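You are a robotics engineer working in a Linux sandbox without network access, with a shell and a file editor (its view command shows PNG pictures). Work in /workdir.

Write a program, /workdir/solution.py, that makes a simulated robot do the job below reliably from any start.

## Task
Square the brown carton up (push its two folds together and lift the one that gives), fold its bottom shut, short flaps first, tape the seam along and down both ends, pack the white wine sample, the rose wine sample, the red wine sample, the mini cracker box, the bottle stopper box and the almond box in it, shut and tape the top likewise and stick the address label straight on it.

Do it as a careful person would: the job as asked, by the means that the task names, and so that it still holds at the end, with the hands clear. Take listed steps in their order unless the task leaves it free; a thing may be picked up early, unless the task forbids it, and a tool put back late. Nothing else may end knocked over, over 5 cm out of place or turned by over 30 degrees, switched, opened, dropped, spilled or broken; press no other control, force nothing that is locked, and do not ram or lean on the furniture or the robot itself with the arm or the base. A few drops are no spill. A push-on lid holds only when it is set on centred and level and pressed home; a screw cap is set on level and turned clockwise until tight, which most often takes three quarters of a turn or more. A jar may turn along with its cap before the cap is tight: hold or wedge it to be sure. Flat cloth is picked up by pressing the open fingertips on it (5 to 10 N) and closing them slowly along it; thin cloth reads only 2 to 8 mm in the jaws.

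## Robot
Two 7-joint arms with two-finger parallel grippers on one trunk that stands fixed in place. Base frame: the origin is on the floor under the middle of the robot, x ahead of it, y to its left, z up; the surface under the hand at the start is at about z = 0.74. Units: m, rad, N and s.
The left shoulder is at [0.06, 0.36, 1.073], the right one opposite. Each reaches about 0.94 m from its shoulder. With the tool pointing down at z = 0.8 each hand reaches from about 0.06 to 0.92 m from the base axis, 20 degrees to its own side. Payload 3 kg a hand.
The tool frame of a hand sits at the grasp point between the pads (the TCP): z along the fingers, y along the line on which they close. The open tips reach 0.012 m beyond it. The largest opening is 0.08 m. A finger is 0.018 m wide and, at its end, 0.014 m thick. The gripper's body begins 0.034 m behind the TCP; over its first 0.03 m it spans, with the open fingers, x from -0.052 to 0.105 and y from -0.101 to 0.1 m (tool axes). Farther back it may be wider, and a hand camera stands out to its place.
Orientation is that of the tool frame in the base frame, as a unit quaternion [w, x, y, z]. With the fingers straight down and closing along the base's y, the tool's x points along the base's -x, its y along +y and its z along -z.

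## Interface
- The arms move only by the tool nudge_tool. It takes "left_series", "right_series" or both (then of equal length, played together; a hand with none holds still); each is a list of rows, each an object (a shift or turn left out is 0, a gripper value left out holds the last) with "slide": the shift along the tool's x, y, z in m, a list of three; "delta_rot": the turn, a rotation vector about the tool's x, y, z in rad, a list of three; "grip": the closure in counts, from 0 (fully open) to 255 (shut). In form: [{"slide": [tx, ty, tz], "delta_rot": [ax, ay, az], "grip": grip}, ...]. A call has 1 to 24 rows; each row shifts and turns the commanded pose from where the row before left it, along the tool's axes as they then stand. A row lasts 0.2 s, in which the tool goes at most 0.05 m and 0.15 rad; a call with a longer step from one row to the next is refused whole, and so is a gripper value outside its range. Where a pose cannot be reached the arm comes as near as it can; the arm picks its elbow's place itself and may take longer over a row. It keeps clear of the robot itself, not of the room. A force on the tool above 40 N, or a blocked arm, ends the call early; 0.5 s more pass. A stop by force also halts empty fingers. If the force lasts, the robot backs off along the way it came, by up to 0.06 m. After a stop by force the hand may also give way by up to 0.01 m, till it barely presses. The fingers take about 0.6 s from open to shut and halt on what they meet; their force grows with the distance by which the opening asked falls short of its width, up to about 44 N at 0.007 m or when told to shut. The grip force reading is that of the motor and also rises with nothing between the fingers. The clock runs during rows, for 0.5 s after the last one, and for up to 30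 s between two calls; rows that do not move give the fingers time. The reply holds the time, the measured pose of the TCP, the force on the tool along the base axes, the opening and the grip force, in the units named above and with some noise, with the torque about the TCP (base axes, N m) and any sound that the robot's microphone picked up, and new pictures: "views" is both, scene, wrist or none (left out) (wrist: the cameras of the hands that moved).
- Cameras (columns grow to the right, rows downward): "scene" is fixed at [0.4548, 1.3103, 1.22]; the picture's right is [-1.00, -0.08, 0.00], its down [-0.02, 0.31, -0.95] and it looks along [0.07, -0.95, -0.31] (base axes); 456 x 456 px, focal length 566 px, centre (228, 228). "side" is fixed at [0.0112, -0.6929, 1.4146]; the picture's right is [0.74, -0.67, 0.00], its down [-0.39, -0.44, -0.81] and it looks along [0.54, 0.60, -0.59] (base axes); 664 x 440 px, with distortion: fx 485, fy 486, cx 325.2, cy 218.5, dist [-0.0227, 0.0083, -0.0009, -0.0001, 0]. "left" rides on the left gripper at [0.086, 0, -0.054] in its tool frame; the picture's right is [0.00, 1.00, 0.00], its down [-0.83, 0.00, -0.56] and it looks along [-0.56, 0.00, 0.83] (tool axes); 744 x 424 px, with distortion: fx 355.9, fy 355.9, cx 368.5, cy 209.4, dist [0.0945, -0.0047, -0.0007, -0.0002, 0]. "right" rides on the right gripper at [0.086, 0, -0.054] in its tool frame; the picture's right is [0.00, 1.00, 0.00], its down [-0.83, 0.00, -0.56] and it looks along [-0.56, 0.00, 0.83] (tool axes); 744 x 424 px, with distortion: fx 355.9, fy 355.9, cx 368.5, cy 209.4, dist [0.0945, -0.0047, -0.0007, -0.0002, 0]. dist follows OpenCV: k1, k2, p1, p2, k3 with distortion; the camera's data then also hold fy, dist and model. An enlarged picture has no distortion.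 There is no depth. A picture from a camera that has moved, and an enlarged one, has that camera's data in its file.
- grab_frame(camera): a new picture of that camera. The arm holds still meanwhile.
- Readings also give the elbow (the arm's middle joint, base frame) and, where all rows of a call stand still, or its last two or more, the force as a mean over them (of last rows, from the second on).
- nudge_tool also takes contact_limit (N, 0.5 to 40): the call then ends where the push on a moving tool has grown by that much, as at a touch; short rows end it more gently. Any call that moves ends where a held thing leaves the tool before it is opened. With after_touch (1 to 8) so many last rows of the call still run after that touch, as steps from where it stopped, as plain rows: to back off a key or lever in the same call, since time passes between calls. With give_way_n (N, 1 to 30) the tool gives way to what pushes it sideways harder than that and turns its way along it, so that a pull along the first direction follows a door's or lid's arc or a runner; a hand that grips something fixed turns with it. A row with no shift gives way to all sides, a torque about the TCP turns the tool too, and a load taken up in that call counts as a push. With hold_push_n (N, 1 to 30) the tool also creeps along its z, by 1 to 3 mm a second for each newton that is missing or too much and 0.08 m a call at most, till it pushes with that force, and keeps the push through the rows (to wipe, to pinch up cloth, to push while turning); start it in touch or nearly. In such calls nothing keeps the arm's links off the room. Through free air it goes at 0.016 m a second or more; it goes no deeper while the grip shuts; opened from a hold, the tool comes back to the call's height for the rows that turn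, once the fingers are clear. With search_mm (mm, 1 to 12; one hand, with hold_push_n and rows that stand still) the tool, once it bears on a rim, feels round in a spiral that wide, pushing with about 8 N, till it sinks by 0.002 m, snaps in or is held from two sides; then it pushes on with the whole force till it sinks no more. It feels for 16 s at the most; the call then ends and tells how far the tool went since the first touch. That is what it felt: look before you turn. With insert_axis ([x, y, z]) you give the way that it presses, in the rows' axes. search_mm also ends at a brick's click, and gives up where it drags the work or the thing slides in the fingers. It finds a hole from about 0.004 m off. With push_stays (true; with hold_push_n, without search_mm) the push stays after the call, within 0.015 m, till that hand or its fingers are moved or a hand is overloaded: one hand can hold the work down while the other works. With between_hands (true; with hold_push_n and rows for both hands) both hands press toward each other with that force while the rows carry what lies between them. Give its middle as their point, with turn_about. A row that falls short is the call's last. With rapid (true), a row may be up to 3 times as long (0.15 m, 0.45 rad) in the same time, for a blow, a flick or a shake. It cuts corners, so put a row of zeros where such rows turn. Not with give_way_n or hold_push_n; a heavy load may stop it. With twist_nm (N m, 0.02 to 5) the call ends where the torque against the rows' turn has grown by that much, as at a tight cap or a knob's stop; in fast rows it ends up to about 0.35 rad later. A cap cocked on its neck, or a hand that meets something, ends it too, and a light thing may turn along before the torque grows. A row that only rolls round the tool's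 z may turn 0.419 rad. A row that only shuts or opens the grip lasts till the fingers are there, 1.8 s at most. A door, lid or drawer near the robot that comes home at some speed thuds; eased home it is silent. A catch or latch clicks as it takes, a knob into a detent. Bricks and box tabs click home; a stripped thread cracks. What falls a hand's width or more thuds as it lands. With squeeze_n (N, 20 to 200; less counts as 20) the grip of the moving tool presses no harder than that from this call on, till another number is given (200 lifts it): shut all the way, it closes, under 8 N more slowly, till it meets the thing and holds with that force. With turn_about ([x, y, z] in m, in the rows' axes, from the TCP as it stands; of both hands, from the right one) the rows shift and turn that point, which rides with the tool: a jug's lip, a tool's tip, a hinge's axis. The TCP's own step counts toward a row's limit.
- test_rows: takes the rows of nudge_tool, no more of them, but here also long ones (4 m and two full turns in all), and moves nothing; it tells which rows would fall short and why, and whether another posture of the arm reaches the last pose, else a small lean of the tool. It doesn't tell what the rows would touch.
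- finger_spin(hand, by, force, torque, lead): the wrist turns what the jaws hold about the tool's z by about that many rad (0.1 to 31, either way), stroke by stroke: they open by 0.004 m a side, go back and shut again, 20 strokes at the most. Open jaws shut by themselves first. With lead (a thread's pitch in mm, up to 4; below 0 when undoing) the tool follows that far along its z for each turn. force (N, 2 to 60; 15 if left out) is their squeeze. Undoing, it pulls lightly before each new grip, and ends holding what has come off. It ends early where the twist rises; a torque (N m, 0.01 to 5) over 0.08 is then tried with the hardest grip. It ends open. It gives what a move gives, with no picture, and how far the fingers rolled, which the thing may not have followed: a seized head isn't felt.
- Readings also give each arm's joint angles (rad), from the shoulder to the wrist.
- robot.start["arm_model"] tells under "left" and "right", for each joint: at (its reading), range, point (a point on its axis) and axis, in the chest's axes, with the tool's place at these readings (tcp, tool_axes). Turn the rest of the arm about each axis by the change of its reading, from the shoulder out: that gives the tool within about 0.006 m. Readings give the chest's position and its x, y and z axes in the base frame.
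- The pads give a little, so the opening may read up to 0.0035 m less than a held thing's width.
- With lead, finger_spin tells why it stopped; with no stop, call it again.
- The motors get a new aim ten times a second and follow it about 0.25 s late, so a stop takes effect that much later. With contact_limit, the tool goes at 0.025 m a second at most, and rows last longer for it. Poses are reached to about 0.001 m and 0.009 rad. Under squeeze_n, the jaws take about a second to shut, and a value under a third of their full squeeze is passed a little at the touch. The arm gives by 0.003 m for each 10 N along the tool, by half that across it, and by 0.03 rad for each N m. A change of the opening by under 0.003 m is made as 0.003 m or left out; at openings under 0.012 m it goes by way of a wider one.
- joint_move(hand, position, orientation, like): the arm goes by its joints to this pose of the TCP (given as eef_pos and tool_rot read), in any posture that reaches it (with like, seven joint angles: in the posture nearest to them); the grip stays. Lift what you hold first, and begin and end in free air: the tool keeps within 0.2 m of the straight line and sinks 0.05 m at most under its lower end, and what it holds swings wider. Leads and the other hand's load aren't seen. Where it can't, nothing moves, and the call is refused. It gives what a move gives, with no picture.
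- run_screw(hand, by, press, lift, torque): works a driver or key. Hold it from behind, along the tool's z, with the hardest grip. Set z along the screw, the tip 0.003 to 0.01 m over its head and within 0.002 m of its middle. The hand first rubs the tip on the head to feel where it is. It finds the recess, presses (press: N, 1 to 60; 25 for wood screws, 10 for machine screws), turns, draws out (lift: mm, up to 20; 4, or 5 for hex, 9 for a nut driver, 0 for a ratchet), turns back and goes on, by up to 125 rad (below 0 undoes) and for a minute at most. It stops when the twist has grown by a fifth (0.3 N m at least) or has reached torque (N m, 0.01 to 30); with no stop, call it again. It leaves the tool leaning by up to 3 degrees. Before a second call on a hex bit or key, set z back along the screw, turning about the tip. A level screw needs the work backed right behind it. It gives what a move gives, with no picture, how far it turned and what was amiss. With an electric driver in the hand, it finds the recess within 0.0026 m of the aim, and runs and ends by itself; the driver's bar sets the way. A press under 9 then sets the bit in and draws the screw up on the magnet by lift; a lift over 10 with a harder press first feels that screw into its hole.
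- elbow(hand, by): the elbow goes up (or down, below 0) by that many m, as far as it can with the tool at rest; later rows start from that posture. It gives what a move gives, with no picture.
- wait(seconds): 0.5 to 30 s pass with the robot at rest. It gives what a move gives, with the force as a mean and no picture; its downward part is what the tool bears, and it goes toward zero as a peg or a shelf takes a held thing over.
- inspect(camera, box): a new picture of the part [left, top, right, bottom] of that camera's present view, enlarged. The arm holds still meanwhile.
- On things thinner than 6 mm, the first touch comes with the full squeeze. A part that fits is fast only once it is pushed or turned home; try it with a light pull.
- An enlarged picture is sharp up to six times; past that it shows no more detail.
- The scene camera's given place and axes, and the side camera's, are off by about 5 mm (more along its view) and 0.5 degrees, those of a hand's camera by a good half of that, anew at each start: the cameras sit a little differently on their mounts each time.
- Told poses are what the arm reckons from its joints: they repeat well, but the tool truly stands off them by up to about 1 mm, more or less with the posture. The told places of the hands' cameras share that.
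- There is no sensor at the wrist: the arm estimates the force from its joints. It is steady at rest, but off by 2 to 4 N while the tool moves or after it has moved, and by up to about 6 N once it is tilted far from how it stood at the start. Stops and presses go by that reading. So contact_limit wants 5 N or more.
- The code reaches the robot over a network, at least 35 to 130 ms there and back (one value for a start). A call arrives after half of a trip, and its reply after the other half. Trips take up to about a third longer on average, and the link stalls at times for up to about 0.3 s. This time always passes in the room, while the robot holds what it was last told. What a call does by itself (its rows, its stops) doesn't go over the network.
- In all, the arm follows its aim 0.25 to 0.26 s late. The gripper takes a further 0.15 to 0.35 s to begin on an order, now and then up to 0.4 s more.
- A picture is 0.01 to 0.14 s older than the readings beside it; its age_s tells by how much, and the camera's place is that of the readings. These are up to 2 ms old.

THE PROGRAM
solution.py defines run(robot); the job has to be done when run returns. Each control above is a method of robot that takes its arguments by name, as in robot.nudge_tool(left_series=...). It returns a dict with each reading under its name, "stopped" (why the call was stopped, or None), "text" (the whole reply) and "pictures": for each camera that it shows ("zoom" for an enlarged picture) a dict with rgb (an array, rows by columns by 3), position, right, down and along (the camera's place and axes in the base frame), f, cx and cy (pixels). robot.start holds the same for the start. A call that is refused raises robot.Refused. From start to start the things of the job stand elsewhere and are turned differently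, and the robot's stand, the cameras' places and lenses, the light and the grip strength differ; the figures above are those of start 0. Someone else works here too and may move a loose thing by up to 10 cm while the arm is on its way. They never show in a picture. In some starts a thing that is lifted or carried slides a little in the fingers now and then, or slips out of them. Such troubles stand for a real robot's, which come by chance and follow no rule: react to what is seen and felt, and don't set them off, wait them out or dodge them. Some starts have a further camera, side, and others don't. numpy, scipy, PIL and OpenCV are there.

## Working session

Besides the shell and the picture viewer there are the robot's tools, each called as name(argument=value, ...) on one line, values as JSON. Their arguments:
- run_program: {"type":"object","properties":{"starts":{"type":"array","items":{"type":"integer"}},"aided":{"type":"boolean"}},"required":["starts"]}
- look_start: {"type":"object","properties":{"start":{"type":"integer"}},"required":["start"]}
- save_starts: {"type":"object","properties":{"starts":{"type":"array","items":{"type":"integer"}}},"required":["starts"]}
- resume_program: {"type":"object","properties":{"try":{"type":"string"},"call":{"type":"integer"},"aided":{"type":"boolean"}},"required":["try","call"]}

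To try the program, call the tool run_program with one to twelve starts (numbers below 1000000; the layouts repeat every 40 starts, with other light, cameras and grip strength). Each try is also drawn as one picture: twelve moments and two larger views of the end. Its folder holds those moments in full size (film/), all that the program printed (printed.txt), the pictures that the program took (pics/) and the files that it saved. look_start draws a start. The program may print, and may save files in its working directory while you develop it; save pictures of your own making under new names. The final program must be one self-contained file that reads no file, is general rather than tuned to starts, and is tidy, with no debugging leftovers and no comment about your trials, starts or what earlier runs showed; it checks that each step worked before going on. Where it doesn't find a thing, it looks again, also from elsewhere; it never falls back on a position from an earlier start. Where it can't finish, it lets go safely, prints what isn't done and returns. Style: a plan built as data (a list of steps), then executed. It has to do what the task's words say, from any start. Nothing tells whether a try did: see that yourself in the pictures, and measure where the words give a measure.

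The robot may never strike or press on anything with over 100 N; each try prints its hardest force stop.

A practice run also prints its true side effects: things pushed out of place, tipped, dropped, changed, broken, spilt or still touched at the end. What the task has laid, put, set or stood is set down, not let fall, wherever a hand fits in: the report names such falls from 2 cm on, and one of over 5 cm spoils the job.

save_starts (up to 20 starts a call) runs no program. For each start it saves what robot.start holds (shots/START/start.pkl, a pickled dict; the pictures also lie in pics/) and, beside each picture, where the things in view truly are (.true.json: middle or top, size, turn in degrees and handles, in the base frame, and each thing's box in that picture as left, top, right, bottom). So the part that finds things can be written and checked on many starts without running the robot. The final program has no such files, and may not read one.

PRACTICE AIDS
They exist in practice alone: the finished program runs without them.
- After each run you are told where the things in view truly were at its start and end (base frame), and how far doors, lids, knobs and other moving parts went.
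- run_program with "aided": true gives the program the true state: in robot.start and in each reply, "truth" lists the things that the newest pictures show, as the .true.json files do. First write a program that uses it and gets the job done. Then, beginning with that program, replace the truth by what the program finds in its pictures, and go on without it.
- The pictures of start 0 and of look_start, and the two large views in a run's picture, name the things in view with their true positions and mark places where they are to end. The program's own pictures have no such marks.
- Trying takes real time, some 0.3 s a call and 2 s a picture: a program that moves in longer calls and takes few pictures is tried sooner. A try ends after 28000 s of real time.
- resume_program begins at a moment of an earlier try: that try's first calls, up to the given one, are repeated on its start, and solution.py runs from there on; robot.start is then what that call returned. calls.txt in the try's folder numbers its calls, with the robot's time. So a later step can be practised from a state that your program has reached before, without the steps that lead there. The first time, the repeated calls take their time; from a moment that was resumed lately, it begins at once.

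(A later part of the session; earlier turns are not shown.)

View /workdir/view/a.png

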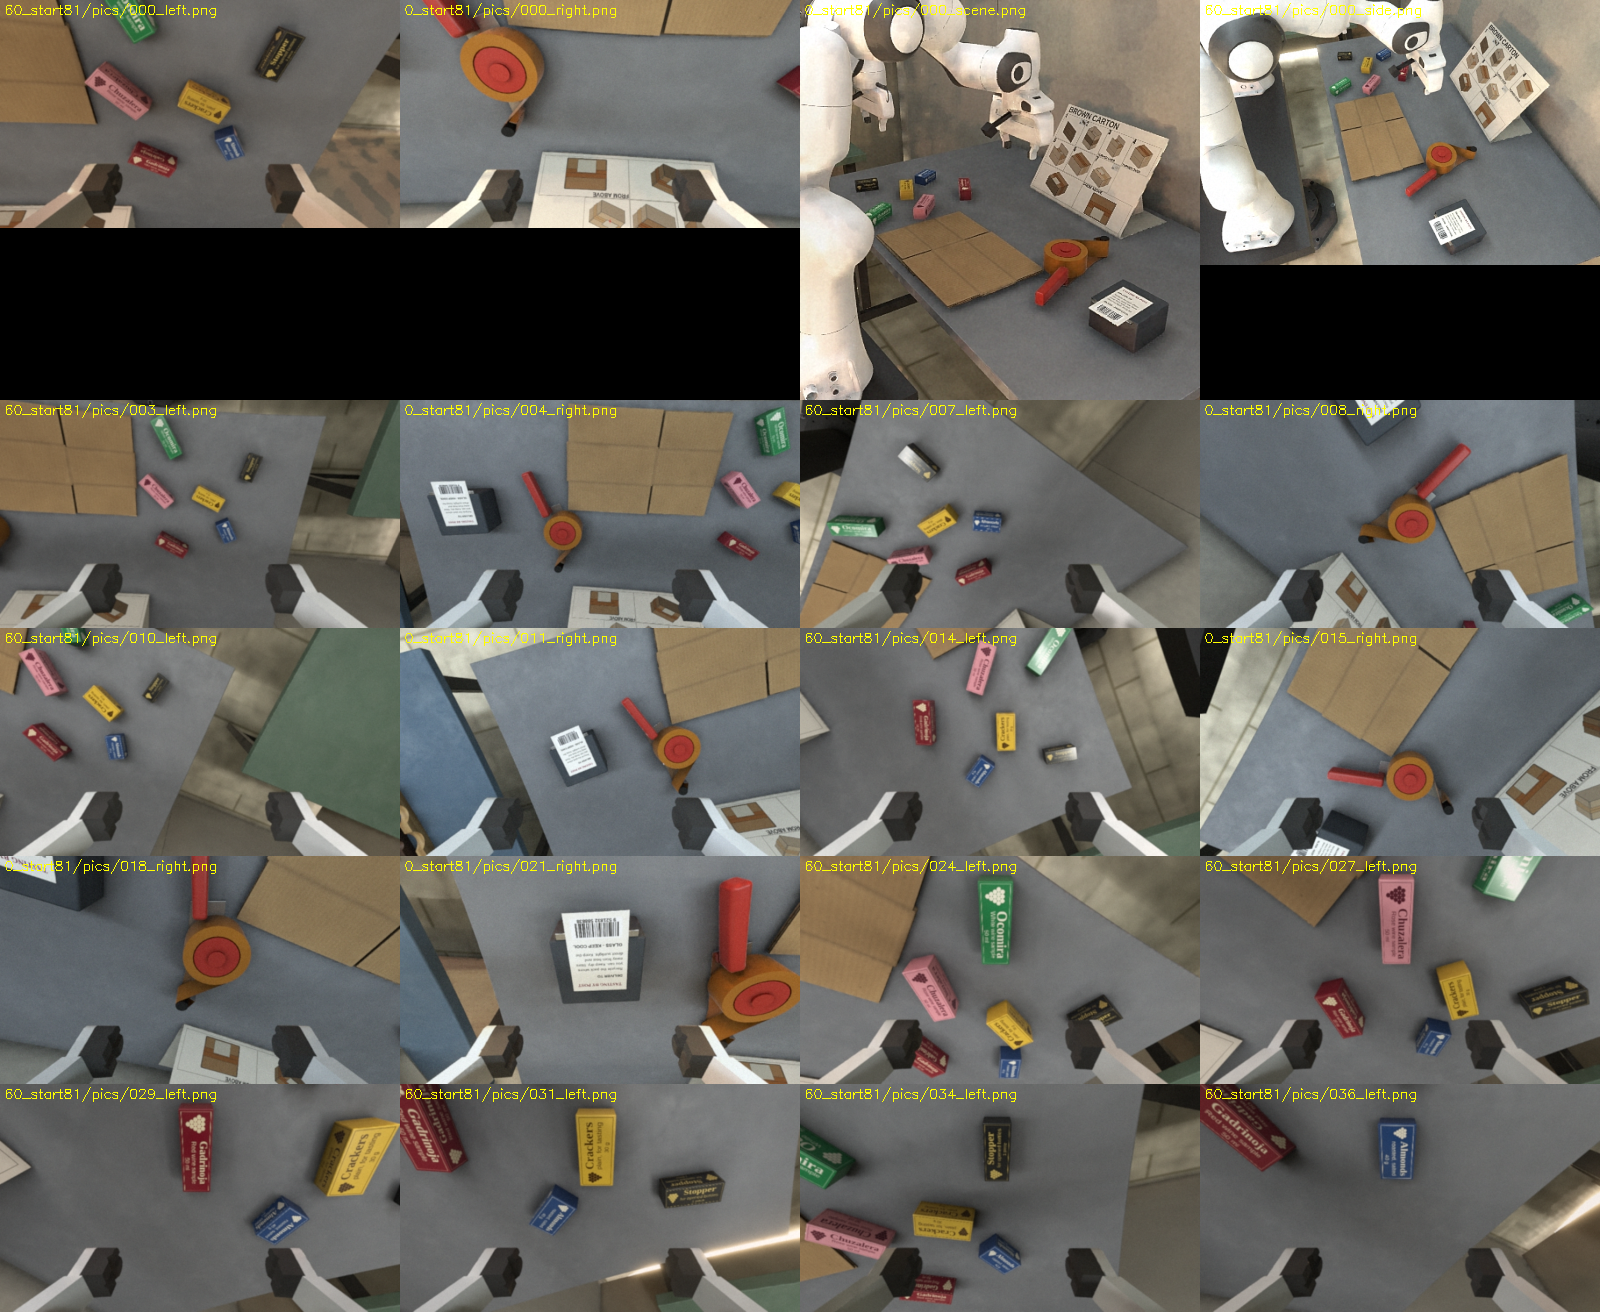

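run_program(starts=[82,83,84,85,86,87,88,89,90,91,92,93], aided=true)

```text
start 82: the program ran to its end; ended at 35 s after 31 calls; force stops 0; side effects: none; picture: runs/061_start82/film.png
truly, at the start (base frame, m): brown carton middle [0.613, 0.074, 0.742], turned -88.0 degrees; white wine sample middle [0.78, 0.258, 0.758], turned -103.0 degrees; brown carton inside top [0.568, 0.073, 0.828], turned -88.0 degrees; rose wine sample middle [0.692, 0.31, 0.758], turned -144.0 degrees; red wine sample middle [0.553, 0.421, 0.758], turned 131.0 degrees; mini cracker box middle [0.817, 0.355, 0.757], turned 162.0 degrees; bottle stopper box middle [0.897, 0.231, 0.756], turned -149.0 degrees; almond box middle [0.844, 0.14, 0.755], turned -107.0 degrees; address label middle [0.508, -0.448, 0.815], turned -98.0 degrees; brown carton right bottom flap middle [0.529, -0.133, 0.745], turned to -0.0 degrees (shut 90.0, open 0.0); brown carton back bottom flap middle [0.524, -0.098, 0.752], turned to 0.0 degrees (shut 90.0, open 0.0); red tape gun middle [0.583, -0.296, 0.769], turned -6.0 degrees; brown carton back wall middle [0.618, -0.096, 0.752], turned to 178.0 degrees (shut 90.0, open 0.0); brown carton back top flap middle [0.711, -0.093, 0.752], turned to 0.0 degrees (shut 90.0, open 0.0); brown carton left bottom flap middle [0.522, 0.107, 0.749], turned to 0.0 degrees (shut 90.0, open 0.0); brown carton left wall middle [0.612, 0.109, 0.749], turned to 2.0 degrees (shut 90.0, open 0.0)
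truly, at the end (base frame, m): brown carton middle [0.613, 0.074, 0.742], turned -88.0 degrees; white wine sample middle [0.78, 0.258, 0.758], turned -103.0 degrees; brown carton inside top [0.568, 0.073, 0.828], turned -88.0 degrees; rose wine sample middle [0.692, 0.31, 0.758], turned -144.0 degrees; red wine sample middle [0.553, 0.421, 0.758], turned 131.0 degrees; mini cracker box middle [0.817, 0.355, 0.757], turned 162.0 degrees; bottle stopper box middle [0.897, 0.231, 0.756], turned -149.0 degrees; almond box middle [0.844, 0.14, 0.755], turned -107.0 degrees; address label middle [0.508, -0.448, 0.815], turned -98.0 degrees; brown carton left top flap middle [0.702, 0.112, 0.749], turned to 0.0 degrees (shut 90.0, open 0.0); brown carton front top flap middle [0.707, 0.077, 0.742], turned to 0.0 degrees (shut 90.0, open 0.0); brown carton left wall middle [0.612, 0.109, 0.749], turned to 2.0 degrees (shut 90.0, open 0.0); brown carton left bottom flap middle [0.522, 0.107, 0.749], turned to 0.0 degrees (shut 90.0, open 0.0); label feeder middle [0.534, -0.452, 0.777], turned -98.0 degrees; brown carton front bottom flap middle [0.519, 0.072, 0.742], turned to 0.0 degrees (shut 90.0, open 0.0); brown carton back top flap middle [0.711, -0.093, 0.752], turned to 0.0 degrees (shut 90.0, open 0.0)
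truly, parts that move: brown carton right bottom flap turns from 90 (shut) to 0 (open) degrees: -0 at the start, -0 to -0 on the way, -0 at the end; brown carton back bottom flap turns from 90 (shut) to 0 (open) degrees: 0 at the start, 0 to 0 on the way, 0 at the end; brown carton back wall turns from 90 (shut) to 0 (open) degrees: 178 at the start, 178 to 178 on the way, 178 at the end; brown carton back top flap turns from 90 (shut) to 0 (open) degrees: 0 at the start, 0 to 0 on the way, 0 at the end; brown carton left bottom flap turns from 90 (shut) to 0 (open) degrees: 0 at the start, 0 to 0 on the way, 0 at the end; brown carton left wall turns from 90 (shut) to 0 (open) degrees: 2 at the start, 2 to 2 on the way, 2 at the end; brown carton right wall turns from 90 (shut) to 0 (open) degrees: 2 at the start, 2 to 2 on the way, 2 at the end; brown carton right top flap turns from 90 (shut) to 0 (open) degrees: -0 at the start, -0 to -0 on the way, -0 at the end

start 83: the program ran to its end; ended at 37 s after 31 calls; force stops 0; side effects: none; picture: runs/061_start83/film.png
truly, at the start (base frame, m): brown carton middle [0.574, 0.198, 0.742], turned -85.0 degrees; white wine sample middle [0.407, 0.44, 0.758], turned -103.0 degrees; brown carton inside top [0.529, 0.195, 0.828], turned -85.0 degrees; rose wine sample middle [0.773, 0.521, 0.758], turned 79.0 degrees; red wine sample middle [0.584, 0.409, 0.758], turned 122.0 degrees; mini cracker box middle [0.739, 0.39, 0.757], turned 109.0 degrees; bottle stopper box middle [0.624, 0.545, 0.756], turned -175.0 degrees; almond box middle [0.81, 0.28, 0.755], turned -96.0 degrees; address label middle [0.654, -0.342, 0.815], turned -85.0 degrees; brown carton back bottom flap middle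 [0.494, 0.021, 0.752], turned to 0.0 degrees (shut 90.0, open 0.0); brown carton right bottom flap middle [0.501, -0.013, 0.745], turned to -0.0 degrees (shut 90.0, open 0.0); brown carton back wall middle [0.588, 0.029, 0.752], turned to 178.0 degrees (shut 90.0, open 0.0); brown carton front bottom flap middle [0.48, 0.191, 0.742], turned to 0.0 degrees (shut 90.0, open 0.0); brown carton back top flap middle [0.681, 0.037, 0.752], turned to 0.0 degrees (shut 90.0, open 0.0); brown carton left bottom flap middle [0.481, 0.226, 0.749], turned to 0.0 degrees (shut 90.0, open 0.0); brown carton left wall middle [0.571, 0.233, 0.749], turned to 2.0 degrees (shut 90.0, open 0.0)
truly, at the end (base frame, m): brown carton middle [0.574, 0.198, 0.742], turned -85.0 degrees; white wine sample middle [0.407, 0.44, 0.758], turned -103.0 degrees; brown carton inside top [0.529, 0.195, 0.828], turned -85.0 degrees; rose wine sample middle [0.773, 0.521, 0.758], turned 79.0 degrees; red wine sample middle [0.584, 0.409, 0.758], turned 122.0 degrees; mini cracker box middle [0.739, 0.39, 0.757], turned 109.0 degrees; bottle stopper box middle [0.624, 0.545, 0.756], turned -175.0 degrees; almond box middle [0.81, 0.28, 0.755], turned -96.0 degrees; address label middle [0.654, -0.342, 0.815], turned -85.0 degrees; brown carton left top flap middle [0.66, 0.241, 0.749], turned to 0.0 degrees (shut 90.0, open 0.0); brown carton front top flap middle [0.667, 0.206, 0.742], turned to 0.0 degrees (shut 90.0, open 0.0); brown carton left wall middle [0.571, 0.233, 0.749], turned to 2.0 degrees (shut 90.0, open 0.0); carton leaflet middle [1.03, 0.131, 0.873], turned -85.0 degrees; brown carton back top flap middle [0.681, 0.037, 0.752], turned to 0.0 degrees (shut 90.0, open 0.0); brown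 carton left bottom flap middle [0.481, 0.226, 0.749], turned to 0.0 degrees (shut 90.0, open 0.0); brown carton right top flap middle [0.68, 0.002, 0.745], turned to -0.0 degrees (shut 90.0, open 0.0)
truly, parts that move: brown carton back bottom flap turns from 90 (shut) to 0 (open) degrees: 0 at the start, 0 to 0 on the way, 0 at the end; brown carton right bottom flap turns from 90 (shut) to 0 (open) degrees: -0 at the start, -0 to -0 on the way, -0 at the end; brown carton back wall turns from 90 (shut) to 0 (open) degrees: 178 at the start, 178 to 178 on the way, 178 at the end; brown carton front bottom flap turns from 90 (shut) to 0 (open) degrees: 0 at the start, 0 to 0 on the way, 0 at the end; brown carton back top flap turns from 90 (shut) to 0 (open) degrees: 0 at the start, 0 to 0 on the way, 0 at the end; brown carton left bottom flap turns from 90 (shut) to 0 (open) degrees: 0 at the start, 0 to 0 on the way, 0 at the end; brown carton left wall turns from 90 (shut) to 0 (open) degrees: 2 at the start, 2 to 2 on the way, 2 at the end; brown carton left top flap turns from 90 (shut) to 0 (open) degrees: 0 at the start, 0 to 0 on the way, 0 at the end

start 84: the program ran to its end; ended at 34 s after 31 calls; force stops 0; side effects: none; picture: runs/061_start84/film.png
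truly, at the start (base frame, m): brown carton middle [0.595, 0.039, 0.742], turned -55.0 degrees; white wine sample middle [0.492, 0.26, 0.758], turned -90.0 degrees; brown carton inside top [0.558, 0.013, 0.828], turned -55.0 degrees; rose wine sample middle [0.635, 0.429, 0.758], turned 115.0 degrees; red wine sample middle [0.823, 0.133, 0.758], turned 133.0 degrees; mini cracker box middle [0.46, 0.408, 0.757], turned -49.0 degrees; bottle stopper box middle [0.803, 0.298, 0.756], turned -101.0 degrees; almond box middle [0.631, 0.265, 0.755], turned 24.0 degrees; address label middle [0.767, -0.508, 0.815], turned -99.0 degrees; brown carton back bottom flap middle [0.616, -0.154, 0.752], turned to 0.0 degrees (shut 90.0, open 0.0); brown carton right bottom flap middle [0.639, -0.181, 0.745], turned to -0.0 degrees (shut 90.0, open 0.0); brown carton back wall middle [0.693, -0.1, 0.752], turned to 178.0 degrees (shut 90.0, open 0.0); brown carton front bottom flap middle [0.518, -0.015, 0.742], turned to 0.0 degrees (shut 90.0, open 0.0); brown carton left bottom flap middle [0.501, 0.016, 0.749], turned to 0.0 degrees (shut 90.0, open 0.0); red tape gun middle [0.694, -0.324, 0.769], turned -5.0 degrees; brown carton left wall middle [0.575, 0.067, 0.749], turned to 2.0 degrees (shut 90.0, open 0.0)
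truly, at the end (base frame, m): brown carton middle [0.595, 0.039, 0.742], turned -55.0 degrees; white wine sample middle [0.492, 0.26, 0.758], turned -90.0 degrees; brown carton inside top [0.558, 0.013, 0.828], turned -55.0 degrees; rose wine sample middle [0.635, 0.429, 0.758], turned 115.0 degrees; red wine sample middle [0.823, 0.133, 0.758], turned 133.0 degrees; mini cracker box middle [0.46, 0.408, 0.757], turned -49.0 degrees; bottle stopper box middle [0.803, 0.298, 0.756], turned -101.0 degrees; almond box middle [0.631, 0.265, 0.755], turned 24.0 degrees; address label middle [0.767, -0.508, 0.815], turned -99.0 degrees; brown carton left top flap middle [0.648, 0.119, 0.749], turned to 0.0 degrees (shut 90.0, open 0.0); brown carton front top flap middle [0.672, 0.093, 0.742], turned to 0.0 degrees (shut 90.0, open 0.0); brown carton left wall middle [0.575, 0.067, 0.749], turned to 2.0 degrees (shut 90.0, open 0.0); brown carton left bottom flap middle [0.501, 0.016, 0.749], turned to 0.0 degrees (shut 90.0, open 0.0); brown carton front bottom flap middle [0.518, -0.015, 0.742], turned to 0.0 degrees (shut 90.0, open 0.0); brown carton back top flap middle [0.769, -0.046, 0.752], turned to 0.0 degrees (shut 90.0, open 0.0); brown carton back wall middle [0.693, -0.1, 0.752], turned to 178.0 degrees (shut 90.0, open 0.0)
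truly, parts that move: brown carton back bottom flap turns from 90 (shut) to 0 (open) degrees: 0 at the start, 0 to 0 on the way, 0 at the end; brown carton right bottom flap turns from 90 (shut) to 0 (open) degrees: -0 at the start, -0 to -0 on the way, -0 at the end; brown carton back wall turns from 90 (shut) to 0 (open) degrees: 178 at the start, 178 to 178 on the way, 178 at the end; brown carton front bottom flap turns from 90 (shut) to 0 (open) degrees: 0 at the start, 0 to 0 on the way, 0 at the end; brown carton left bottom flap turns from 90 (shut) to 0 (open) degrees: 0 at the start, 0 to 0 on the way, 0 at the end; brown carton left wall turns from 90 (shut) to 0 (open) degrees: 2 at the start, 2 to 2 on the way, 2 at the end; brown carton left top flap turns from 90 (shut) to 0 (open) degrees: 0 at the start, 0 to 0 on the way, 0 at the end; brown carton right wall turns from 90 (shut) to 0 (open) degrees: 2 at the start, 2 to 2 on the way, 2 at the end

start 85: the program ran to its end; ended at 35 s after 31 calls; force stops 0; side effects: none; picture: runs/061_start85/film.png
truly, at the start (base frame, m): brown carton middle [0.606, 0.149, 0.742], turned -78.0 degrees; white wine sample middle [0.471, 0.411, 0.758], turned -72.0 degrees; brown carton inside top [0.563, 0.139, 0.828], turned -78.0 degrees; rose wine sample middle [0.709, 0.468, 0.758], turned -19.0 degrees; red wine sample middle [0.872, 0.068, 0.758], turned -150.0 degrees; mini cracker box middle [0.793, 0.328, 0.757], turned 31.0 degrees; bottle stopper box middle [0.814, 0.17, 0.756], turned -12.0 degrees; almond box middle [0.584, 0.495, 0.755], turned 56.0 degrees; address label middle [0.757, -0.42, 0.815], turned -95.0 degrees; brown carton back bottom flap middle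 [0.552, -0.037, 0.752], turned to 0.0 degrees (shut 90.0, open 0.0); brown carton right bottom flap middle [0.563, -0.071, 0.745], turned to -0.0 degrees (shut 90.0, open 0.0); brown carton back wall middle [0.643, -0.017, 0.752], turned to 178.0 degrees (shut 90.0, open 0.0); brown carton right wall middle [0.651, -0.052, 0.745], turned to 2.0 degrees (shut 90.0, open 0.0); brown carton front bottom flap middle [0.515, 0.128, 0.742], turned to 0.0 degrees (shut 90.0, open 0.0); brown carton left bottom flap middle [0.511, 0.164, 0.749], turned to 0.0 degrees (shut 90.0, open 0.0); brown carton back top flap middle [0.735, 0.003, 0.752], turned to 0.0 degrees (shut 90.0, open 0.0)
truly, at the end (base frame, m): white wine sample middle [0.471, 0.411, 0.758], turned -72.0 degrees; brown carton inside top [0.563, 0.139, 0.828], turned -78.0 degrees; rose wine sample middle [0.709, 0.468, 0.758], turned -19.0 degrees; red wine sample middle [0.872, 0.068, 0.758], turned -150.0 degrees; mini cracker box middle [0.793, 0.328, 0.757], turned 31.0 degrees; bottle stopper box middle [0.814, 0.17, 0.756], turned -12.0 degrees; almond box middle [0.584, 0.495, 0.755], turned 56.0 degrees; address label middle [0.757, -0.42, 0.815], turned -95.0 degrees; brown carton left top flap middle [0.687, 0.202, 0.749], turned to 0.0 degrees (shut 90.0, open 0.0); brown carton left wall middle [0.599, 0.183, 0.749], turned to 2.0 degrees (shut 90.0, open 0.0); brown carton left bottom flap middle [0.511, 0.164, 0.749], turned to 0.0 degrees (shut 90.0, open 0.0); brown carton front top flap middle [0.698, 0.169, 0.742], turned to 0.0 degrees (shut 90.0, open 0.0); brown carton front bottom flap middle [0.515, 0.128, 0.742], turned to 0.0 degrees (shut 90.0, open 0.0)
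truly, parts that move: brown carton back bottom flap turns from 90 (shut) to 0 (open) degrees: 0 at the start, 0 to 0 on the way, 0 at the end; brown carton right bottom flap turns from 90 (shut) to 0 (open) degrees: -0 at the start, -0 to -0 on the way, -0 at the end; brown carton back wall turns from 90 (shut) to 0 (open) degrees: 178 at the start, 178 to 178 on the way, 178 at the end; brown carton right wall turns from 90 (shut) to 0 (open) degrees: 2 at the start, 2 to 2 on the way, 2 at the end; brown carton front bottom flap turns from 90 (shut) to 0 (open) degrees: 0 at the start, 0 to 0 on the way, 0 at the end; brown carton left bottom flap turns from 90 (shut) to 0 (open) degrees: 0 at the start, 0 to 0 on the way, 0 at the end; brown carton back top flap turns from 90 (shut) to 0 (open) degrees: 0 at the start, 0 to 0 on the way, 0 at the end; brown carton left wall turns from 90 (shut) to 0 (open) degrees: 2 at the start, 2 to 2 on the way, 2 at the end

start 86: the program ran to its end; ended at 35 s after 31 calls; force stops 0; side effects: none; picture: runs/061_start86/film.png
truly, at the start (base frame, m): brown carton middle [0.545, 0.004, 0.742], turned -122.0 degrees; white wine sample middle [0.583, 0.234, 0.758], turned -27.0 degrees; brown carton inside top [0.508, 0.028, 0.828], turned -122.0 degrees; rose wine sample middle [0.735, -0.094, 0.758], turned 94.0 degrees; red wine sample middle [0.808, 0.113, 0.758], turned 161.0 degrees; mini cracker box middle [0.616, 0.308, 0.757], turned -4.0 degrees; bottle stopper box middle [0.731, 0.337, 0.756], turned 98.0 degrees; almond box middle [0.82, 0.248, 0.755], turned 151.0 degrees; address label middle [0.528, -0.539, 0.815], turned -127.0 degrees; brown carton back top flap middle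 [0.534, -0.189, 0.752], turned to 0.0 degrees (shut 90.0, open 0.0); brown carton right top flap middle [0.512, -0.217, 0.745], turned to -0.0 degrees (shut 90.0, open 0.0); red tape gun middle [0.532, -0.358, 0.769], turned -6.0 degrees; brown carton back wall middle [0.455, -0.139, 0.752], turned to 178.0 degrees (shut 90.0, open 0.0); brown carton right wall middle [0.436, -0.169, 0.745], turned to 2.0 degrees (shut 90.0, open 0.0); brown carton front top flap middle [0.625, -0.046, 0.742], turned to 0.0 degrees (shut 90.0, open 0.0); brown carton left top flap middle [0.64, -0.014, 0.749], turned to 0.0 degrees (shut 90.0, open 0.0)
truly, at the end (base frame, m): brown carton middle [0.545, 0.004, 0.742], turned -122.0 degrees; white wine sample middle [0.583, 0.234, 0.758], turned -27.0 degrees; brown carton inside top [0.508, 0.028, 0.828], turned -122.0 degrees; rose wine sample middle [0.735, -0.094, 0.758], turned 94.0 degrees; red wine sample middle [0.808, 0.113, 0.758], turned 161.0 degrees; mini cracker box middle [0.616, 0.308, 0.757], turned -4.0 degrees; bottle stopper box middle [0.731, 0.337, 0.756], turned 98.0 degrees; almond box middle [0.82, 0.248, 0.755], turned 151.0 degrees; address label middle [0.528, -0.539, 0.815], turned -127.0 degrees; label feeder middle [0.549, -0.555, 0.777], turned -127.0 degrees; red tape gun middle [0.532, -0.358, 0.769], turned -6.0 degrees; brown carton left wall middle [0.564, 0.034, 0.749], turned to 2.0 degrees (shut 90.0, open 0.0); brown carton left top flap middle [0.64, -0.014, 0.749], turned to 0.0 degrees (shut 90.0, open 0.0); brown carton left bottom flap middle [0.488, 0.082, 0.749], turned to 0.0 degrees (shut 90.0, open 0.0)
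truly, parts that move: brown carton back top flap turns from 90 (shut) to 0 (open) degrees: 0 at the start, 0 to 0 on the way, 0 at the end; brown carton right top flap turns from 90 (shut) to 0 (open) degrees: -0 at the start, -0 to -0 on the way, -0 at the end; brown carton back wall turns from 90 (shut) to 0 (open) degrees: 178 at the start, 178 to 178 on the way, 178 at the end; brown carton right wall turns from 90 (shut) to 0 (open) degrees: 2 at the start, 2 to 2 on the way, 2 at the end; brown carton front top flap turns from 90 (shut) to 0 (open) degrees: 0 at the start, 0 to 0 on the way, 0 at the end; brown carton left top flap turns from 90 (shut) to 0 (open) degrees: 0 at the start, 0 to 0 on the way, 0 at the end; brown carton left bottom flap turns from 90 (shut) to 0 (open) degrees: 0 at the start, 0 to 0 on the way, 0 at the end; brown carton right bottom flap turns from 90 (shut) to 0 (open) degrees: -0 at the start, -0 to -0 on the way, -0 at the end

start 87: the program ran to its end; ended at 37 s after 31 calls; force stops 0; side effects: none; picture: runs/061_start87/film.png
truly, at the start (base frame, m): brown carton middle [0.593, 0.025, 0.742], turned -100.0 degrees; white wine sample middle [0.623, 0.329, 0.758], turned -35.0 degrees; brown carton inside top [0.549, 0.032, 0.828], turned -100.0 degrees; rose wine sample middle [0.821, -0.024, 0.758], turned 86.0 degrees; red wine sample middle [0.719, 0.226, 0.758], turned 1.0 degrees; mini cracker box middle [0.539, 0.413, 0.757], turned 88.0 degrees; bottle stopper box middle [0.423, 0.128, 0.756], turned 70.0 degrees; almond box middle [0.734, 0.352, 0.755], turned 167.0 degrees; address label middle [0.539, -0.576, 0.815], turned -90.0 degrees; brown carton back bottom flap middle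 [0.471, -0.126, 0.752], turned to 0.0 degrees (shut 90.0, open 0.0); brown carton back wall middle [0.563, -0.143, 0.752], turned to 178.0 degrees (shut 90.0, open 0.0); brown carton right bottom flap middle [0.468, -0.161, 0.745], turned to -0.0 degrees (shut 90.0, open 0.0); brown carton right wall middle [0.557, -0.177, 0.745], turned to 2.0 degrees (shut 90.0, open 0.0); brown carton back top flap middle [0.655, -0.159, 0.752], turned to 0.0 degrees (shut 90.0, open 0.0); brown carton front bottom flap middle [0.501, 0.041, 0.742], turned to 0.0 degrees (shut 90.0, open 0.0); brown carton right top flap middle [0.645, -0.193, 0.745], turned to -0.0 degrees (shut 90.0, open 0.0)
truly, at the end (base frame, m): brown carton middle [0.593, 0.025, 0.742], turned -100.0 degrees; white wine sample middle [0.623, 0.329, 0.758], turned -35.0 degrees; brown carton inside top [0.549, 0.032, 0.828], turned -100.0 degrees; rose wine sample middle [0.821, -0.024, 0.758], turned 86.0 degrees; red wine sample middle [0.719, 0.226, 0.758], turned 1.0 degrees; mini cracker box middle [0.539, 0.413, 0.757], turned 88.0 degrees; bottle stopper box middle [0.423, 0.128, 0.756], turned 70.0 degrees; almond box middle [0.734, 0.352, 0.755], turned 167.0 degrees; address label middle [0.539, -0.576, 0.815], turned -90.0 degrees; brown carton left top flap middle [0.688, 0.043, 0.749], turned to 0.0 degrees (shut 90.0, open 0.0); brown carton left wall middle [0.599, 0.059, 0.749], turned to 2.0 degrees (shut 90.0, open 0.0); brown carton front top flap middle [0.686, 0.008, 0.742], turned to 0.0 degrees (shut 90.0, open 0.0); brown carton left bottom flap middle [0.511, 0.075, 0.749], turned to 0.0 degrees (shut 90.0, open 0.0); label feeder middle [0.565, -0.576, 0.777], turned -90.0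 degrees; red tape gun middle [0.57, -0.406, 0.769], turned -3.0 degrees; brown carton front bottom flap middle [0.501, 0.041, 0.742], turned to 0.0 degrees (shut 90.0, open 0.0)
truly, parts that move: brown carton back bottom flap turns from 90 (shut) to 0 (open) degrees: 0 at the start, 0 to 0 on the way, 0 at the end; brown carton back wall turns from 90 (shut) to 0 (open) degrees: 178 at the start, 178 to 178 on the way, 178 at the end; brown carton right bottom flap turns from 90 (shut) to 0 (open) degrees: -0 at the start, -0 to -0 on the way, -0 at the end; brown carton right wall turns from 90 (shut) to 0 (open) degrees: 2 at the start, 2 to 2 on the way, 2 at the end; brown carton back top flap turns from 90 (shut) to 0 (open) degrees: 0 at the start, 0 to 0 on the way, 0 at the end; brown carton front bottom flap turns from 90 (shut) to 0 (open) degrees: 0 at the start, 0 to 0 on the way, 0 at the end; brown carton right top flap turns from 90 (shut) to 0 (open) degrees: -0 at the start, -0 to -0 on the way, -0 at the end; brown carton left wall turns from 90 (shut) to 0 (open) degrees: 2 at the start, 2 to 2 on the way, 2 at the end

start 88: the program ran to its end; ended at 47 s after 31 calls; force stops 0; side effects: none; picture: runs/061_start88/film.png
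truly, at the start (base frame, m): brown carton middle [0.523, 0.191, 0.742], turned -55.0 degrees; white wine sample middle [0.365, 0.31, 0.758], turned 90.0 degrees; brown carton inside top [0.487, 0.165, 0.828], turned -55.0 degrees; rose wine sample middle [0.336, 0.483, 0.758], turned 66.0 degrees; red wine sample middle [0.486, 0.579, 0.758], turned -79.0 degrees; mini cracker box middle [0.472, 0.442, 0.757], turned 86.0 degrees; bottle stopper box middle [0.749, 0.255, 0.756], turned -120.0 degrees; almond box middle [0.67, 0.506, 0.755], turned -95.0 degrees; address label middle [0.537, -0.383, 0.815], turned -62.0 degrees; brown carton back bottom flap middle [0.544, -0.003, 0.752], turned to 0.0 degrees (shut 90.0, open 0.0); brown carton right bottom flap middle [0.567, -0.029, 0.745], turned to -0.0 degrees (shut 90.0, open 0.0); brown carton front bottom flap middle [0.446, 0.137, 0.742], turned to 0.0 degrees (shut 90.0, open 0.0); brown carton back wall middle [0.621, 0.051, 0.752], turned to 178.0 degrees (shut 90.0, open 0.0); brown carton left bottom flap middle [0.429, 0.168, 0.749], turned to 0.0 degrees (shut 90.0, open 0.0); brown carton left wall middle [0.503, 0.219, 0.749], turned to 2.0 degrees (shut 90.0, open 0.0); brown carton left top flap middle [0.577, 0.271, 0.749], turned to 0.0 degrees (shut 90.0, open 0.0)
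truly, at the end (base frame, m): brown carton middle [0.523, 0.191, 0.742], turned -55.0 degrees; white wine sample middle [0.365, 0.31, 0.758], turned 90.0 degrees; brown carton inside top [0.487, 0.165, 0.828], turned -55.0 degrees; rose wine sample middle [0.336, 0.483, 0.758], turned 66.0 degrees; red wine sample middle [0.486, 0.579, 0.758], turned -79.0 degrees; mini cracker box middle [0.472, 0.442, 0.757], turned 86.0 degrees; bottle stopper box middle [0.749, 0.255, 0.756], turned -120.0 degrees; almond box middle [0.67, 0.506, 0.755], turned -95.0 degrees; address label middle [0.537, -0.383, 0.815], turned -62.0 degrees; brown carton left top flap middle [0.577, 0.271, 0.749], turned to 0.0 degrees (shut 90.0, open 0.0); brown carton front top flap middle [0.6, 0.244, 0.742], turned to 0.0 degrees (shut 90.0, open 0.0); brown carton left wall middle [0.503, 0.219, 0.749], turned to 2.0 degrees (shut 90.0, open 0.0); label feeder middle [0.56, -0.37, 0.777], turned -62.0 degrees; brown carton back top flap middle [0.697, 0.105, 0.752], turned to 0.0 degrees (shut 90.0, open 0.0)
truly, parts that move: brown carton back bottom flap turns from 90 (shut) to 0 (open) degrees: 0 at the start, 0 to 0 on the way, 0 at the end; brown carton right bottom flap turns from 90 (shut) to 0 (open) degrees: -0 at the start, -0 to -0 on the way, -0 at the end; brown carton front bottom flap turns from 90 (shut) to 0 (open) degrees: 0 at the start, 0 to 0 on the way, 0 at the end; brown carton back wall turns from 90 (shut) to 0 (open) degrees: 178 at the start, 178 to 178 on the way, 178 at the end; brown carton left bottom flap turns from 90 (shut) to 0 (open) degrees: 0 at the start, 0 to 0 on the way, 0 at the end; brown carton left wall turns from 90 (shut) to 0 (open) degrees: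 2 at the start, 2 to 2 on the way, 2 at the end; brown carton left top flap turns from 90 (shut) to 0 (open) degrees: 0 at the start, 0 to 0 on the way, 0 at the end; brown carton front top flap turns from 90 (shut) to 0 (open) degrees: 0 at the start, 0 to 0 on the way, 0 at the end

start 89: the program ran to its end; ended at 37 s after 31 calls; force stops 0; side effects: none; picture: runs/061_start89/film.png
truly, at the start (base frame, m): brown carton middle [0.528, 0.136, 0.742], turned 7.0 degrees; white wine sample middle [0.4, 0.369, 0.758], turned -16.0 degrees; brown carton inside top [0.534, 0.091, 0.828], turned 7.0 degrees; rose wine sample middle [0.321, 0.309, 0.758], turned -77.0 degrees; red wine sample middle [0.682, 0.426, 0.758], turned 26.0 degrees; mini cracker box middle [0.432, 0.499, 0.757], turned 139.0 degrees; bottle stopper box middle [0.525, 0.414, 0.756], turned -51.0 degrees; almond box middle [0.625, 0.523, 0.755], turned -81.0 degrees; address label middle [0.758, -0.316, 0.815], turned -82.0 degrees; brown carton left bottom flap middle [0.504, 0.042, 0.749], turned to 0.0 degrees (shut 90.0, open 0.0); brown carton front bottom flap middle [0.54, 0.043, 0.742], turned to 0.0 degrees (shut 90.0, open 0.0); brown carton left wall middle [0.494, 0.131, 0.749], turned to 2.0 degrees (shut 90.0, open 0.0); brown carton left top flap middle [0.483, 0.221, 0.749], turned to 0.0 degrees (shut 90.0, open 0.0); brown carton front top flap middle [0.517, 0.229, 0.742], turned to 0.0 degrees (shut 90.0, open 0.0); brown carton back bottom flap middle [0.708, 0.063, 0.752], turned to 0.0 degrees (shut 90.0, open 0.0); brown carton back wall middle [0.697, 0.156, 0.752], turned to 178.0 degrees (shut 90.0, open 0.0)
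truly, at the end (base frame, m): brown carton middle [0.528, 0.136, 0.742], turned 7.0 degrees; white wine sample middle [0.4, 0.369, 0.758], turned -16.0 degrees; brown carton inside top [0.534, 0.091, 0.828], turned 7.0 degrees; rose wine sample middle [0.321, 0.309, 0.758], turned -77.0 degrees; red wine sample middle [0.682, 0.426, 0.758], turned 26.0 degrees; mini cracker box middle [0.432, 0.499, 0.757], turned 139.0 degrees; bottle stopper box middle [0.525, 0.414, 0.756], turned -51.0 degrees; almond box middle [0.625, 0.523, 0.755], turned -81.0 degrees; address label middle [0.758, -0.316, 0.815], turned -82.0 degrees; brown carton back top flap middle [0.686, 0.249, 0.752], turned to 0.0 degrees (shut 90.0, open 0.0); brown carton right top flap middle [0.721, 0.25, 0.745], turned to -0.0 degrees (shut 90.0, open 0.0); brown carton front top flap middle [0.517, 0.229, 0.742], turned to 0.0 degrees (shut 90.0, open 0.0); brown carton left top flap middle [0.483, 0.221, 0.749], turned to 0.0 degrees (shut 90.0, open 0.0); brown carton back wall middle [0.697, 0.156, 0.752], turned to 178.0 degrees (shut 90.0, open 0.0)
truly, parts that move: brown carton left bottom flap turns from 90 (shut) to 0 (open) degrees: 0 at the start, 0 to 0 on the way, 0 at the end; brown carton front bottom flap turns from 90 (shut) to 0 (open) degrees: 0 at the start, 0 to 0 on the way, 0 at the end; brown carton left wall turns from 90 (shut) to 0 (open) degrees: 2 at the start, 2 to 2 on the way, 2 at the end; brown carton left top flap turns from 90 (shut) to 0 (open) degrees: 0 at the start, 0 to 0 on the way, 0 at the end; brown carton front top flap turns from 90 (shut) to 0 (open) degrees: 0 at the start, 0 to 0 on the way, 0 at the end; brown carton back bottom flap turns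 from 90 (shut) to 0 (open) degrees: 0 at the start, 0 to 0 on the way, 0 at the end; brown carton back wall turns from 90 (shut) to 0 (open) degrees: 178 at the start, 178 to 178 on the way, 178 at the end; brown carton back top flap turns from 90 (shut) to 0 (open) degrees: 0 at the start, 0 to 0 on the way, 0 at the end

start 90: the program ran to its end; ended at 35 s after 31 calls; force stops 0; side effects: none; picture: runs/061_start90/film.png
truly, at the start (base frame, m): brown carton middle [0.6, 0.193, 0.742], turned -102.0 degrees; white wine sample middle [0.585, 0.413, 0.758], turned 132.0 degrees; brown carton inside top [0.556, 0.202, 0.828], turned -102.0 degrees; rose wine sample middle [0.789, 0.319, 0.758], turned -13.0 degrees; red wine sample middle [0.835, 0.215, 0.758], turned 99.0 degrees; mini cracker box middle [0.615, 0.526, 0.757], turned -178.0 degrees; bottle stopper box middle [0.717, 0.44, 0.756], turned -85.0 degrees; almond box middle [0.839, 0.38, 0.755], turned -177.0 degrees; address label middle [0.45, -0.366, 0.815], turned -101.0 degrees; brown carton back top flap middle [0.657, 0.008, 0.752], turned to 0.0 degrees (shut 90.0, open 0.0); brown carton back wall middle [0.565, 0.027, 0.752], turned to 178.0 degrees (shut 90.0, open 0.0); red tape gun middle [0.521, -0.204, 0.769], turned -20.0 degrees; brown carton back bottom flap middle [0.473, 0.046, 0.752], turned to 0.0 degrees (shut 90.0, open 0.0); brown carton front top flap middle [0.692, 0.174, 0.742], turned to 0.0 degrees (shut 90.0, open 0.0); brown carton left top flap middle [0.695, 0.209, 0.749], turned to 0.0 degrees (shut 90.0, open 0.0); brown carton left wall middle [0.607, 0.227, 0.749], turned to 2.0 degrees (shut 90.0, open 0.0)
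truly, at the end (base frame, m): brown carton middle [0.6, 0.193, 0.742], turned -102.0 degrees; white wine sample middle [0.585, 0.413, 0.758], turned 132.0 degrees; brown carton inside top [0.556, 0.202, 0.828], turned -102.0 degrees; rose wine sample middle [0.789, 0.319, 0.758], turned -13.0 degrees; red wine sample middle [0.835, 0.215, 0.758], turned 99.0 degrees; mini cracker box middle [0.615, 0.526, 0.757], turned -178.0 degrees; bottle stopper box middle [0.717, 0.44, 0.756], turned -85.0 degrees; almond box middle [0.839, 0.38, 0.755], turned -177.0 degrees; address label middle [0.45, -0.366, 0.815], turned -101.0 degrees; brown carton left top flap middle [0.695, 0.209, 0.749], turned to 0.0 degrees (shut 90.0, open 0.0); brown carton left wall middle [0.607, 0.227, 0.749], turned to 2.0 degrees (shut 90.0, open 0.0); brown carton front top flap middle [0.692, 0.174, 0.742], turned to 0.0 degrees (shut 90.0, open 0.0); label feeder middle [0.475, -0.371, 0.777], turned -101.0 degrees; brown carton left bottom flap middle [0.519, 0.246, 0.749], turned to 0.0 degrees (shut 90.0, open 0.0); brown carton front bottom flap middle [0.508, 0.212, 0.742], turned to 0.0 degrees (shut 90.0, open 0.0)
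truly, parts that move: brown carton back top flap turns from 90 (shut) to 0 (open) degrees: 0 at the start, 0 to 0 on the way, 0 at the end; brown carton back wall turns from 90 (shut) to 0 (open) degrees: 178 at the start, 178 to 178 on the way, 178 at the end; brown carton back bottom flap turns from 90 (shut) to 0 (open) degrees: 0 at the start, 0 to 0 on the way, 0 at the end; brown carton front top flap turns from 90 (shut) to 0 (open) degrees: 0 at the start, 0 to 0 on the way, 0 at the end; brown carton left top flap turns from 90 (shut) to 0 (open) degrees: 0 at the start, 0 to 0 on the way, 0 at the end; brown carton left wall turns from 90 (shut) to 0 (open) degrees: 2 at the start, 2 to 2 on the way, 2 at the end; brown carton left bottom flap turns from 90 (shut) to 0 (open) degrees: 0 at the start, 0 to 0 on the way, 0 at the end; brown carton front bottom flap turns from 90 (shut) to 0 (open) degrees: 0 at the start, 0 to 0 on the way, 0 at the end

start 91: the program ran to its end; ended at 41 s after 31 calls; force stops 0; side effects: none; picture: runs/061_start91/film.png
truly, at the start (base frame, m): brown carton middle [0.68, 0.092, 0.742], turned -111.0 degrees; white wine sample middle [0.463, 0.151, 0.758], turned -158.0 degrees; brown carton inside top [0.639, 0.108, 0.828], turned -111.0 degrees; rose wine sample middle [0.464, 0.298, 0.758], turned -112.0 degrees; red wine sample middle [0.756, 0.307, 0.758], turned 147.0 degrees; mini cracker box middle [0.665, 0.452, 0.757], turned 59.0 degrees; bottle stopper box middle [0.589, 0.305, 0.756], turned -42.0 degrees; almond box middle [0.491, 0.49, 0.755], turned 89.0 degrees; address label middle [0.658, -0.504, 0.815], turned -89.0 degrees; brown carton right bottom flap middle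 [0.522, -0.066, 0.745], turned to -0.0 degrees (shut 90.0, open 0.0); brown carton back bottom flap middle [0.531, -0.032, 0.752], turned to 0.0 degrees (shut 90.0, open 0.0); brown carton back wall middle [0.618, -0.066, 0.752], turned to 178.0 degrees (shut 90.0, open 0.0); brown carton back top flap middle [0.706, -0.1, 0.752], turned to 0.0 degrees (shut 90.0, open 0.0); red tape gun middle [0.666, -0.283, 0.769], turned -7.0 degrees; brown carton front bottom flap middle [0.593, 0.126, 0.742], turned to 0.0 degrees (shut 90.0, open 0.0); brown carton left bottom flap middle [0.609, 0.158, 0.749], turned to 0.0 degrees (shut 90.0, open 0.0)
truly, at the end (base frame, m): brown carton middle [0.68, 0.092, 0.742], turned -111.0 degrees; white wine sample middle [0.463, 0.151, 0.758], turned -158.0 degrees; brown carton inside top [0.639, 0.108, 0.828], turned -111.0 degrees; rose wine sample middle [0.464, 0.298, 0.758], turned -112.0 degrees; red wine sample middle [0.756, 0.307, 0.758], turned 147.0 degrees; mini cracker box middle [0.665, 0.452, 0.757], turned 59.0 degrees; bottle stopper box middle [0.589, 0.305, 0.756], turned -42.0 degrees; almond box middle [0.491, 0.49, 0.755], turned 89.0 degrees; address label middle [0.658, -0.504, 0.815], turned -89.0 degrees; brown carton left bottom flap middle [0.609, 0.158, 0.749], turned to 0.0 degrees (shut 90.0, open 0.0); brown carton front bottom flap middle [0.593, 0.126, 0.742], turned to 0.0 degrees (shut 90.0, open 0.0)
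truly, parts that move: brown carton right bottom flap turns from 90 (shut) to 0 (open) degrees: -0 at the start, -0 to -0 on the way, -0 at the end; brown carton back bottom flap turns from 90 (shut) to 0 (open) degrees: 0 at the start, 0 to 0 on the way, 0 at the end; brown carton back wall turns from 90 (shut) to 0 (open) degrees: 178 at the start, 178 to 178 on the way, 178 at the end; brown carton back top flap turns from 90 (shut) to 0 (open) degrees: 0 at the start, 0 to 0 on the way, 0 at the end; brown carton front bottom flap turns from 90 (shut) to 0 (open) degrees: 0 at the start, 0 to 0 on the way, 0 at the end; brown carton left bottom flap turns from 90 (shut) to 0 (open) degrees: 0 at the start, 0 to 0 on the way, 0 at the end; brown carton right wall turns from 90 (shut) to 0 (open) degrees: 2 at the start, 2 to 2 on the way, 2 at the end; brown carton right top flap turns from 90 (shut) to 0 (open) degrees: -0 at the start, -0 to -0 on the way, -0 at the end

start 92: the program ran to its end; ended at 33 s after 31 calls; force stops 0; side effects: none; picture: runs/061_start92/film.png
truly, at the start (base frame, m): brown carton middle [0.576, -0.108, 0.742], turned 36.0 degrees; white wine sample middle [0.45, 0.222, 0.758], turned 32.0 degrees; brown carton inside top [0.602, -0.144, 0.828], turned 36.0 degrees; rose wine sample middle [0.638, 0.168, 0.758], turned 15.0 degrees; red wine sample middle [0.487, 0.447, 0.758], turned -178.0 degrees; mini cracker box middle [0.471, 0.326, 0.757], turned 137.0 degrees; bottle stopper box middle [0.475, 0.136, 0.756], turned -169.0 degrees; almond box middle [0.582, 0.255, 0.755], turned -163.0 degrees; address label middle [0.599, -0.545, 0.815], turned -54.0 degrees; brown carton left bottom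 flap middle [0.6, -0.201, 0.749], turned to 0.0 degrees (shut 90.0, open 0.0); brown carton left wall middle [0.547, -0.129, 0.749], turned to 2.0 degrees (shut 90.0, open 0.0); brown carton front bottom flap middle [0.631, -0.184, 0.742], turned to 0.0 degrees (shut 90.0, open 0.0); red tape gun middle [0.619, -0.336, 0.769], turned -11.0 degrees; brown carton left top flap middle [0.494, -0.056, 0.749], turned to 0.0 degrees (shut 90.0, open 0.0); brown carton front top flap middle [0.52, -0.032, 0.742], turned to 0.0 degrees (shut 90.0, open 0.0); brown carton back bottom flap middle [0.768, -0.084, 0.752], turned to 0.0 degrees (shut 90.0, open 0.0)
truly, at the end (base frame, m): brown carton middle [0.576, -0.108, 0.742], turned 36.0 degrees; white wine sample middle [0.45, 0.222, 0.758], turned 32.0 degrees; brown carton inside top [0.602, -0.144, 0.828], turned 36.0 degrees; rose wine sample middle [0.638, 0.168, 0.758], turned 15.0 degrees; red wine sample middle [0.487, 0.447, 0.758], turned -178.0 degrees; mini cracker box middle [0.471, 0.326, 0.757], turned 137.0 degrees; bottle stopper box middle [0.475, 0.136, 0.756], turned -169.0 degrees; almond box middle [0.582, 0.255, 0.755], turned -163.0 degrees; address label middle [0.599, -0.545, 0.815], turned -54.0 degrees; brown carton back top flap middle [0.658, 0.068, 0.752], turned to 0.0 degrees (shut 90.0, open 0.0); brown carton right top flap middle [0.688, 0.086, 0.745], turned to -0.0 degrees (shut 90.0, open 0.0); brown carton back wall middle [0.713, -0.008, 0.752], turned to 178.0 degrees (shut 90.0, open 0.0); brown carton front top flap middle [0.52, -0.032, 0.742], turned to 0.0 degrees (shut 90.0, open 0.0); brown carton left top flap middle [0.494, -0.056, 0.749], turned to 0.0 degrees (shut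 90.0, open 0.0); label feeder middle [0.62, -0.53, 0.777], turned -54.0 degrees; brown carton left wall middle [0.547, -0.129, 0.749], turned to 2.0 degrees (shut 90.0, open 0.0)
truly, parts that move: brown carton left bottom flap turns from 90 (shut) to 0 (open) degrees: 0 at the start, 0 to 0 on the way, 0 at the end; brown carton left wall turns from 90 (shut) to 0 (open) degrees: 2 at the start, 2 to 2 on the way, 2 at the end; brown carton front bottom flap turns from 90 (shut) to 0 (open) degrees: 0 at the start, 0 to 0 on the way, 0 at the end; brown carton left top flap turns from 90 (shut) to 0 (open) degrees: 0 at the start, 0 to 0 on the way, 0 at the end; brown carton front top flap turns from 90 (shut) to 0 (open) degrees: 0 at the start, 0 to 0 on the way, 0 at the end; brown carton back bottom flap turns from 90 (shut) to 0 (open) degrees: 0 at the start, 0 to 0 on the way, 0 at the end; brown carton back top flap turns from 90 (shut) to 0 (open) degrees: 0 at the start, 0 to 0 on the way, 0 at the end; brown carton right top flap turns from 90 (shut) to 0 (open) degrees: -0 at the start, -0 to -0 on the way, -0 at the end

start 93: the program ran to its end; ended at 38 s after 31 calls; force stops 0; side effects: none; picture: runs/061_start93/film.png
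truly, at the start (base frame, m): brown carton middle [0.49, 0.014, 0.742], turned -101.0 degrees; white wine sample middle [0.622, 0.412, 0.758], turned -76.0 degrees; brown carton inside top [0.446, 0.022, 0.828], turned -101.0 degrees; rose wine sample middle [0.551, 0.209, 0.758], turned -167.0 degrees; red wine sample middle [0.763, 0.368, 0.758], turned 32.0 degrees; mini cracker box middle [0.514, 0.341, 0.757], turned -121.0 degrees; bottle stopper box middle [0.831, 0.04, 0.756], turned -132.0 degrees; almond box middle [0.712, 0.182, 0.755], turned -64.0 degrees; address label middle [0.511, -0.567, 0.815], turned -114.0 degrees; brown carton back top flap middle [0.551, -0.17, 0.752], turned to 0.0 degrees (shut 90.0, open 0.0); brown carton right top flap middle [0.541, -0.204, 0.745], turned to -0.0 degrees (shut 90.0, open 0.0); brown carton back wall middle [0.459, -0.153, 0.752], turned to 178.0 degrees (shut 90.0, open 0.0); brown carton right wall middle [0.452, -0.188, 0.745], turned to 2.0 degrees (shut 90.0, open 0.0); red tape gun middle [0.635, -0.343, 0.769], turned -15.0 degrees; brown carton front top flap middle [0.582, -0.003, 0.742], turned to 0.0 degrees (shut 90.0, open 0.0); brown carton left top flap middle [0.585, 0.032, 0.749], turned to 0.0 degrees (shut 90.0, open 0.0)
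truly, at the end (base frame, m): brown carton middle [0.49, 0.014, 0.742], turned -101.0 degrees; white wine sample middle [0.622, 0.412, 0.758], turned -76.0 degrees; brown carton inside top [0.446, 0.022, 0.828], turned -101.0 degrees; rose wine sample middle [0.551, 0.209, 0.758], turned -167.0 degrees; red wine sample middle [0.763, 0.368, 0.758], turned 32.0 degrees; mini cracker box middle [0.514, 0.341, 0.757], turned -121.0 degrees; bottle stopper box middle [0.831, 0.04, 0.756], turned -132.0 degrees; almond box middle [0.712, 0.182, 0.755], turned -64.0 degrees; address label middle [0.511, -0.567, 0.815], turned -114.0 degrees; brown carton left top flap middle [0.585, 0.032, 0.749], turned to 0.0 degrees (shut 90.0, open 0.0); brown carton front top flap middle [0.582, -0.003, 0.742], turned to 0.0 degrees (shut 90.0, open 0.0); brown carton left wall middle [0.497, 0.048, 0.749], turned to 2.0 degrees (shut 90.0, open 0.0); brown carton left bottom flap middle [0.408, 0.065, 0.749], turned to 0.0 degrees (shut 90.0, open 0.0); brown carton front bottom flap middle [0.398, 0.031, 0.742], turned to 0.0 degrees (shut 90.0, open 0.0); label feeder middle [0.535, -0.578, 0.777], turned -114.0 degrees; brown carton back top flap middle [0.551, -0.17, 0.752], turned to 0.0 degrees (shut 90.0, open 0.0)
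truly, parts that move: brown carton back top flap turns from 90 (shut) to 0 (open) degrees: 0 at the start, 0 to 0 on the way, 0 at the end; brown carton right top flap turns from 90 (shut) to 0 (open) degrees: -0 at the start, -0 to -0 on the way, -0 at the end; brown carton back wall turns from 90 (shut) to 0 (open) degrees: 178 at the start, 178 to 178 on the way, 178 at the end; brown carton right wall turns from 90 (shut) to 0 (open) degrees: 2 at the start, 2 to 2 on the way, 2 at the end; brown carton front top flap turns from 90 (shut) to 0 (open) degrees: 0 at the start, 0 to 0 on the way, 0 at the end; brown carton left top flap turns from 90 (shut) to 0 (open) degrees: 0 at the start, 0 to 0 on the way, 0 at the end; brown carton left wall turns from 90 (shut) to 0 (open) degrees: 2 at the start, 2 to 2 on the way, 2 at the end; brown carton right bottom flap turns from 90 (shut) to 0 (open) degrees: -0 at the start, -0 to -0 on the way, -0 at the end
```

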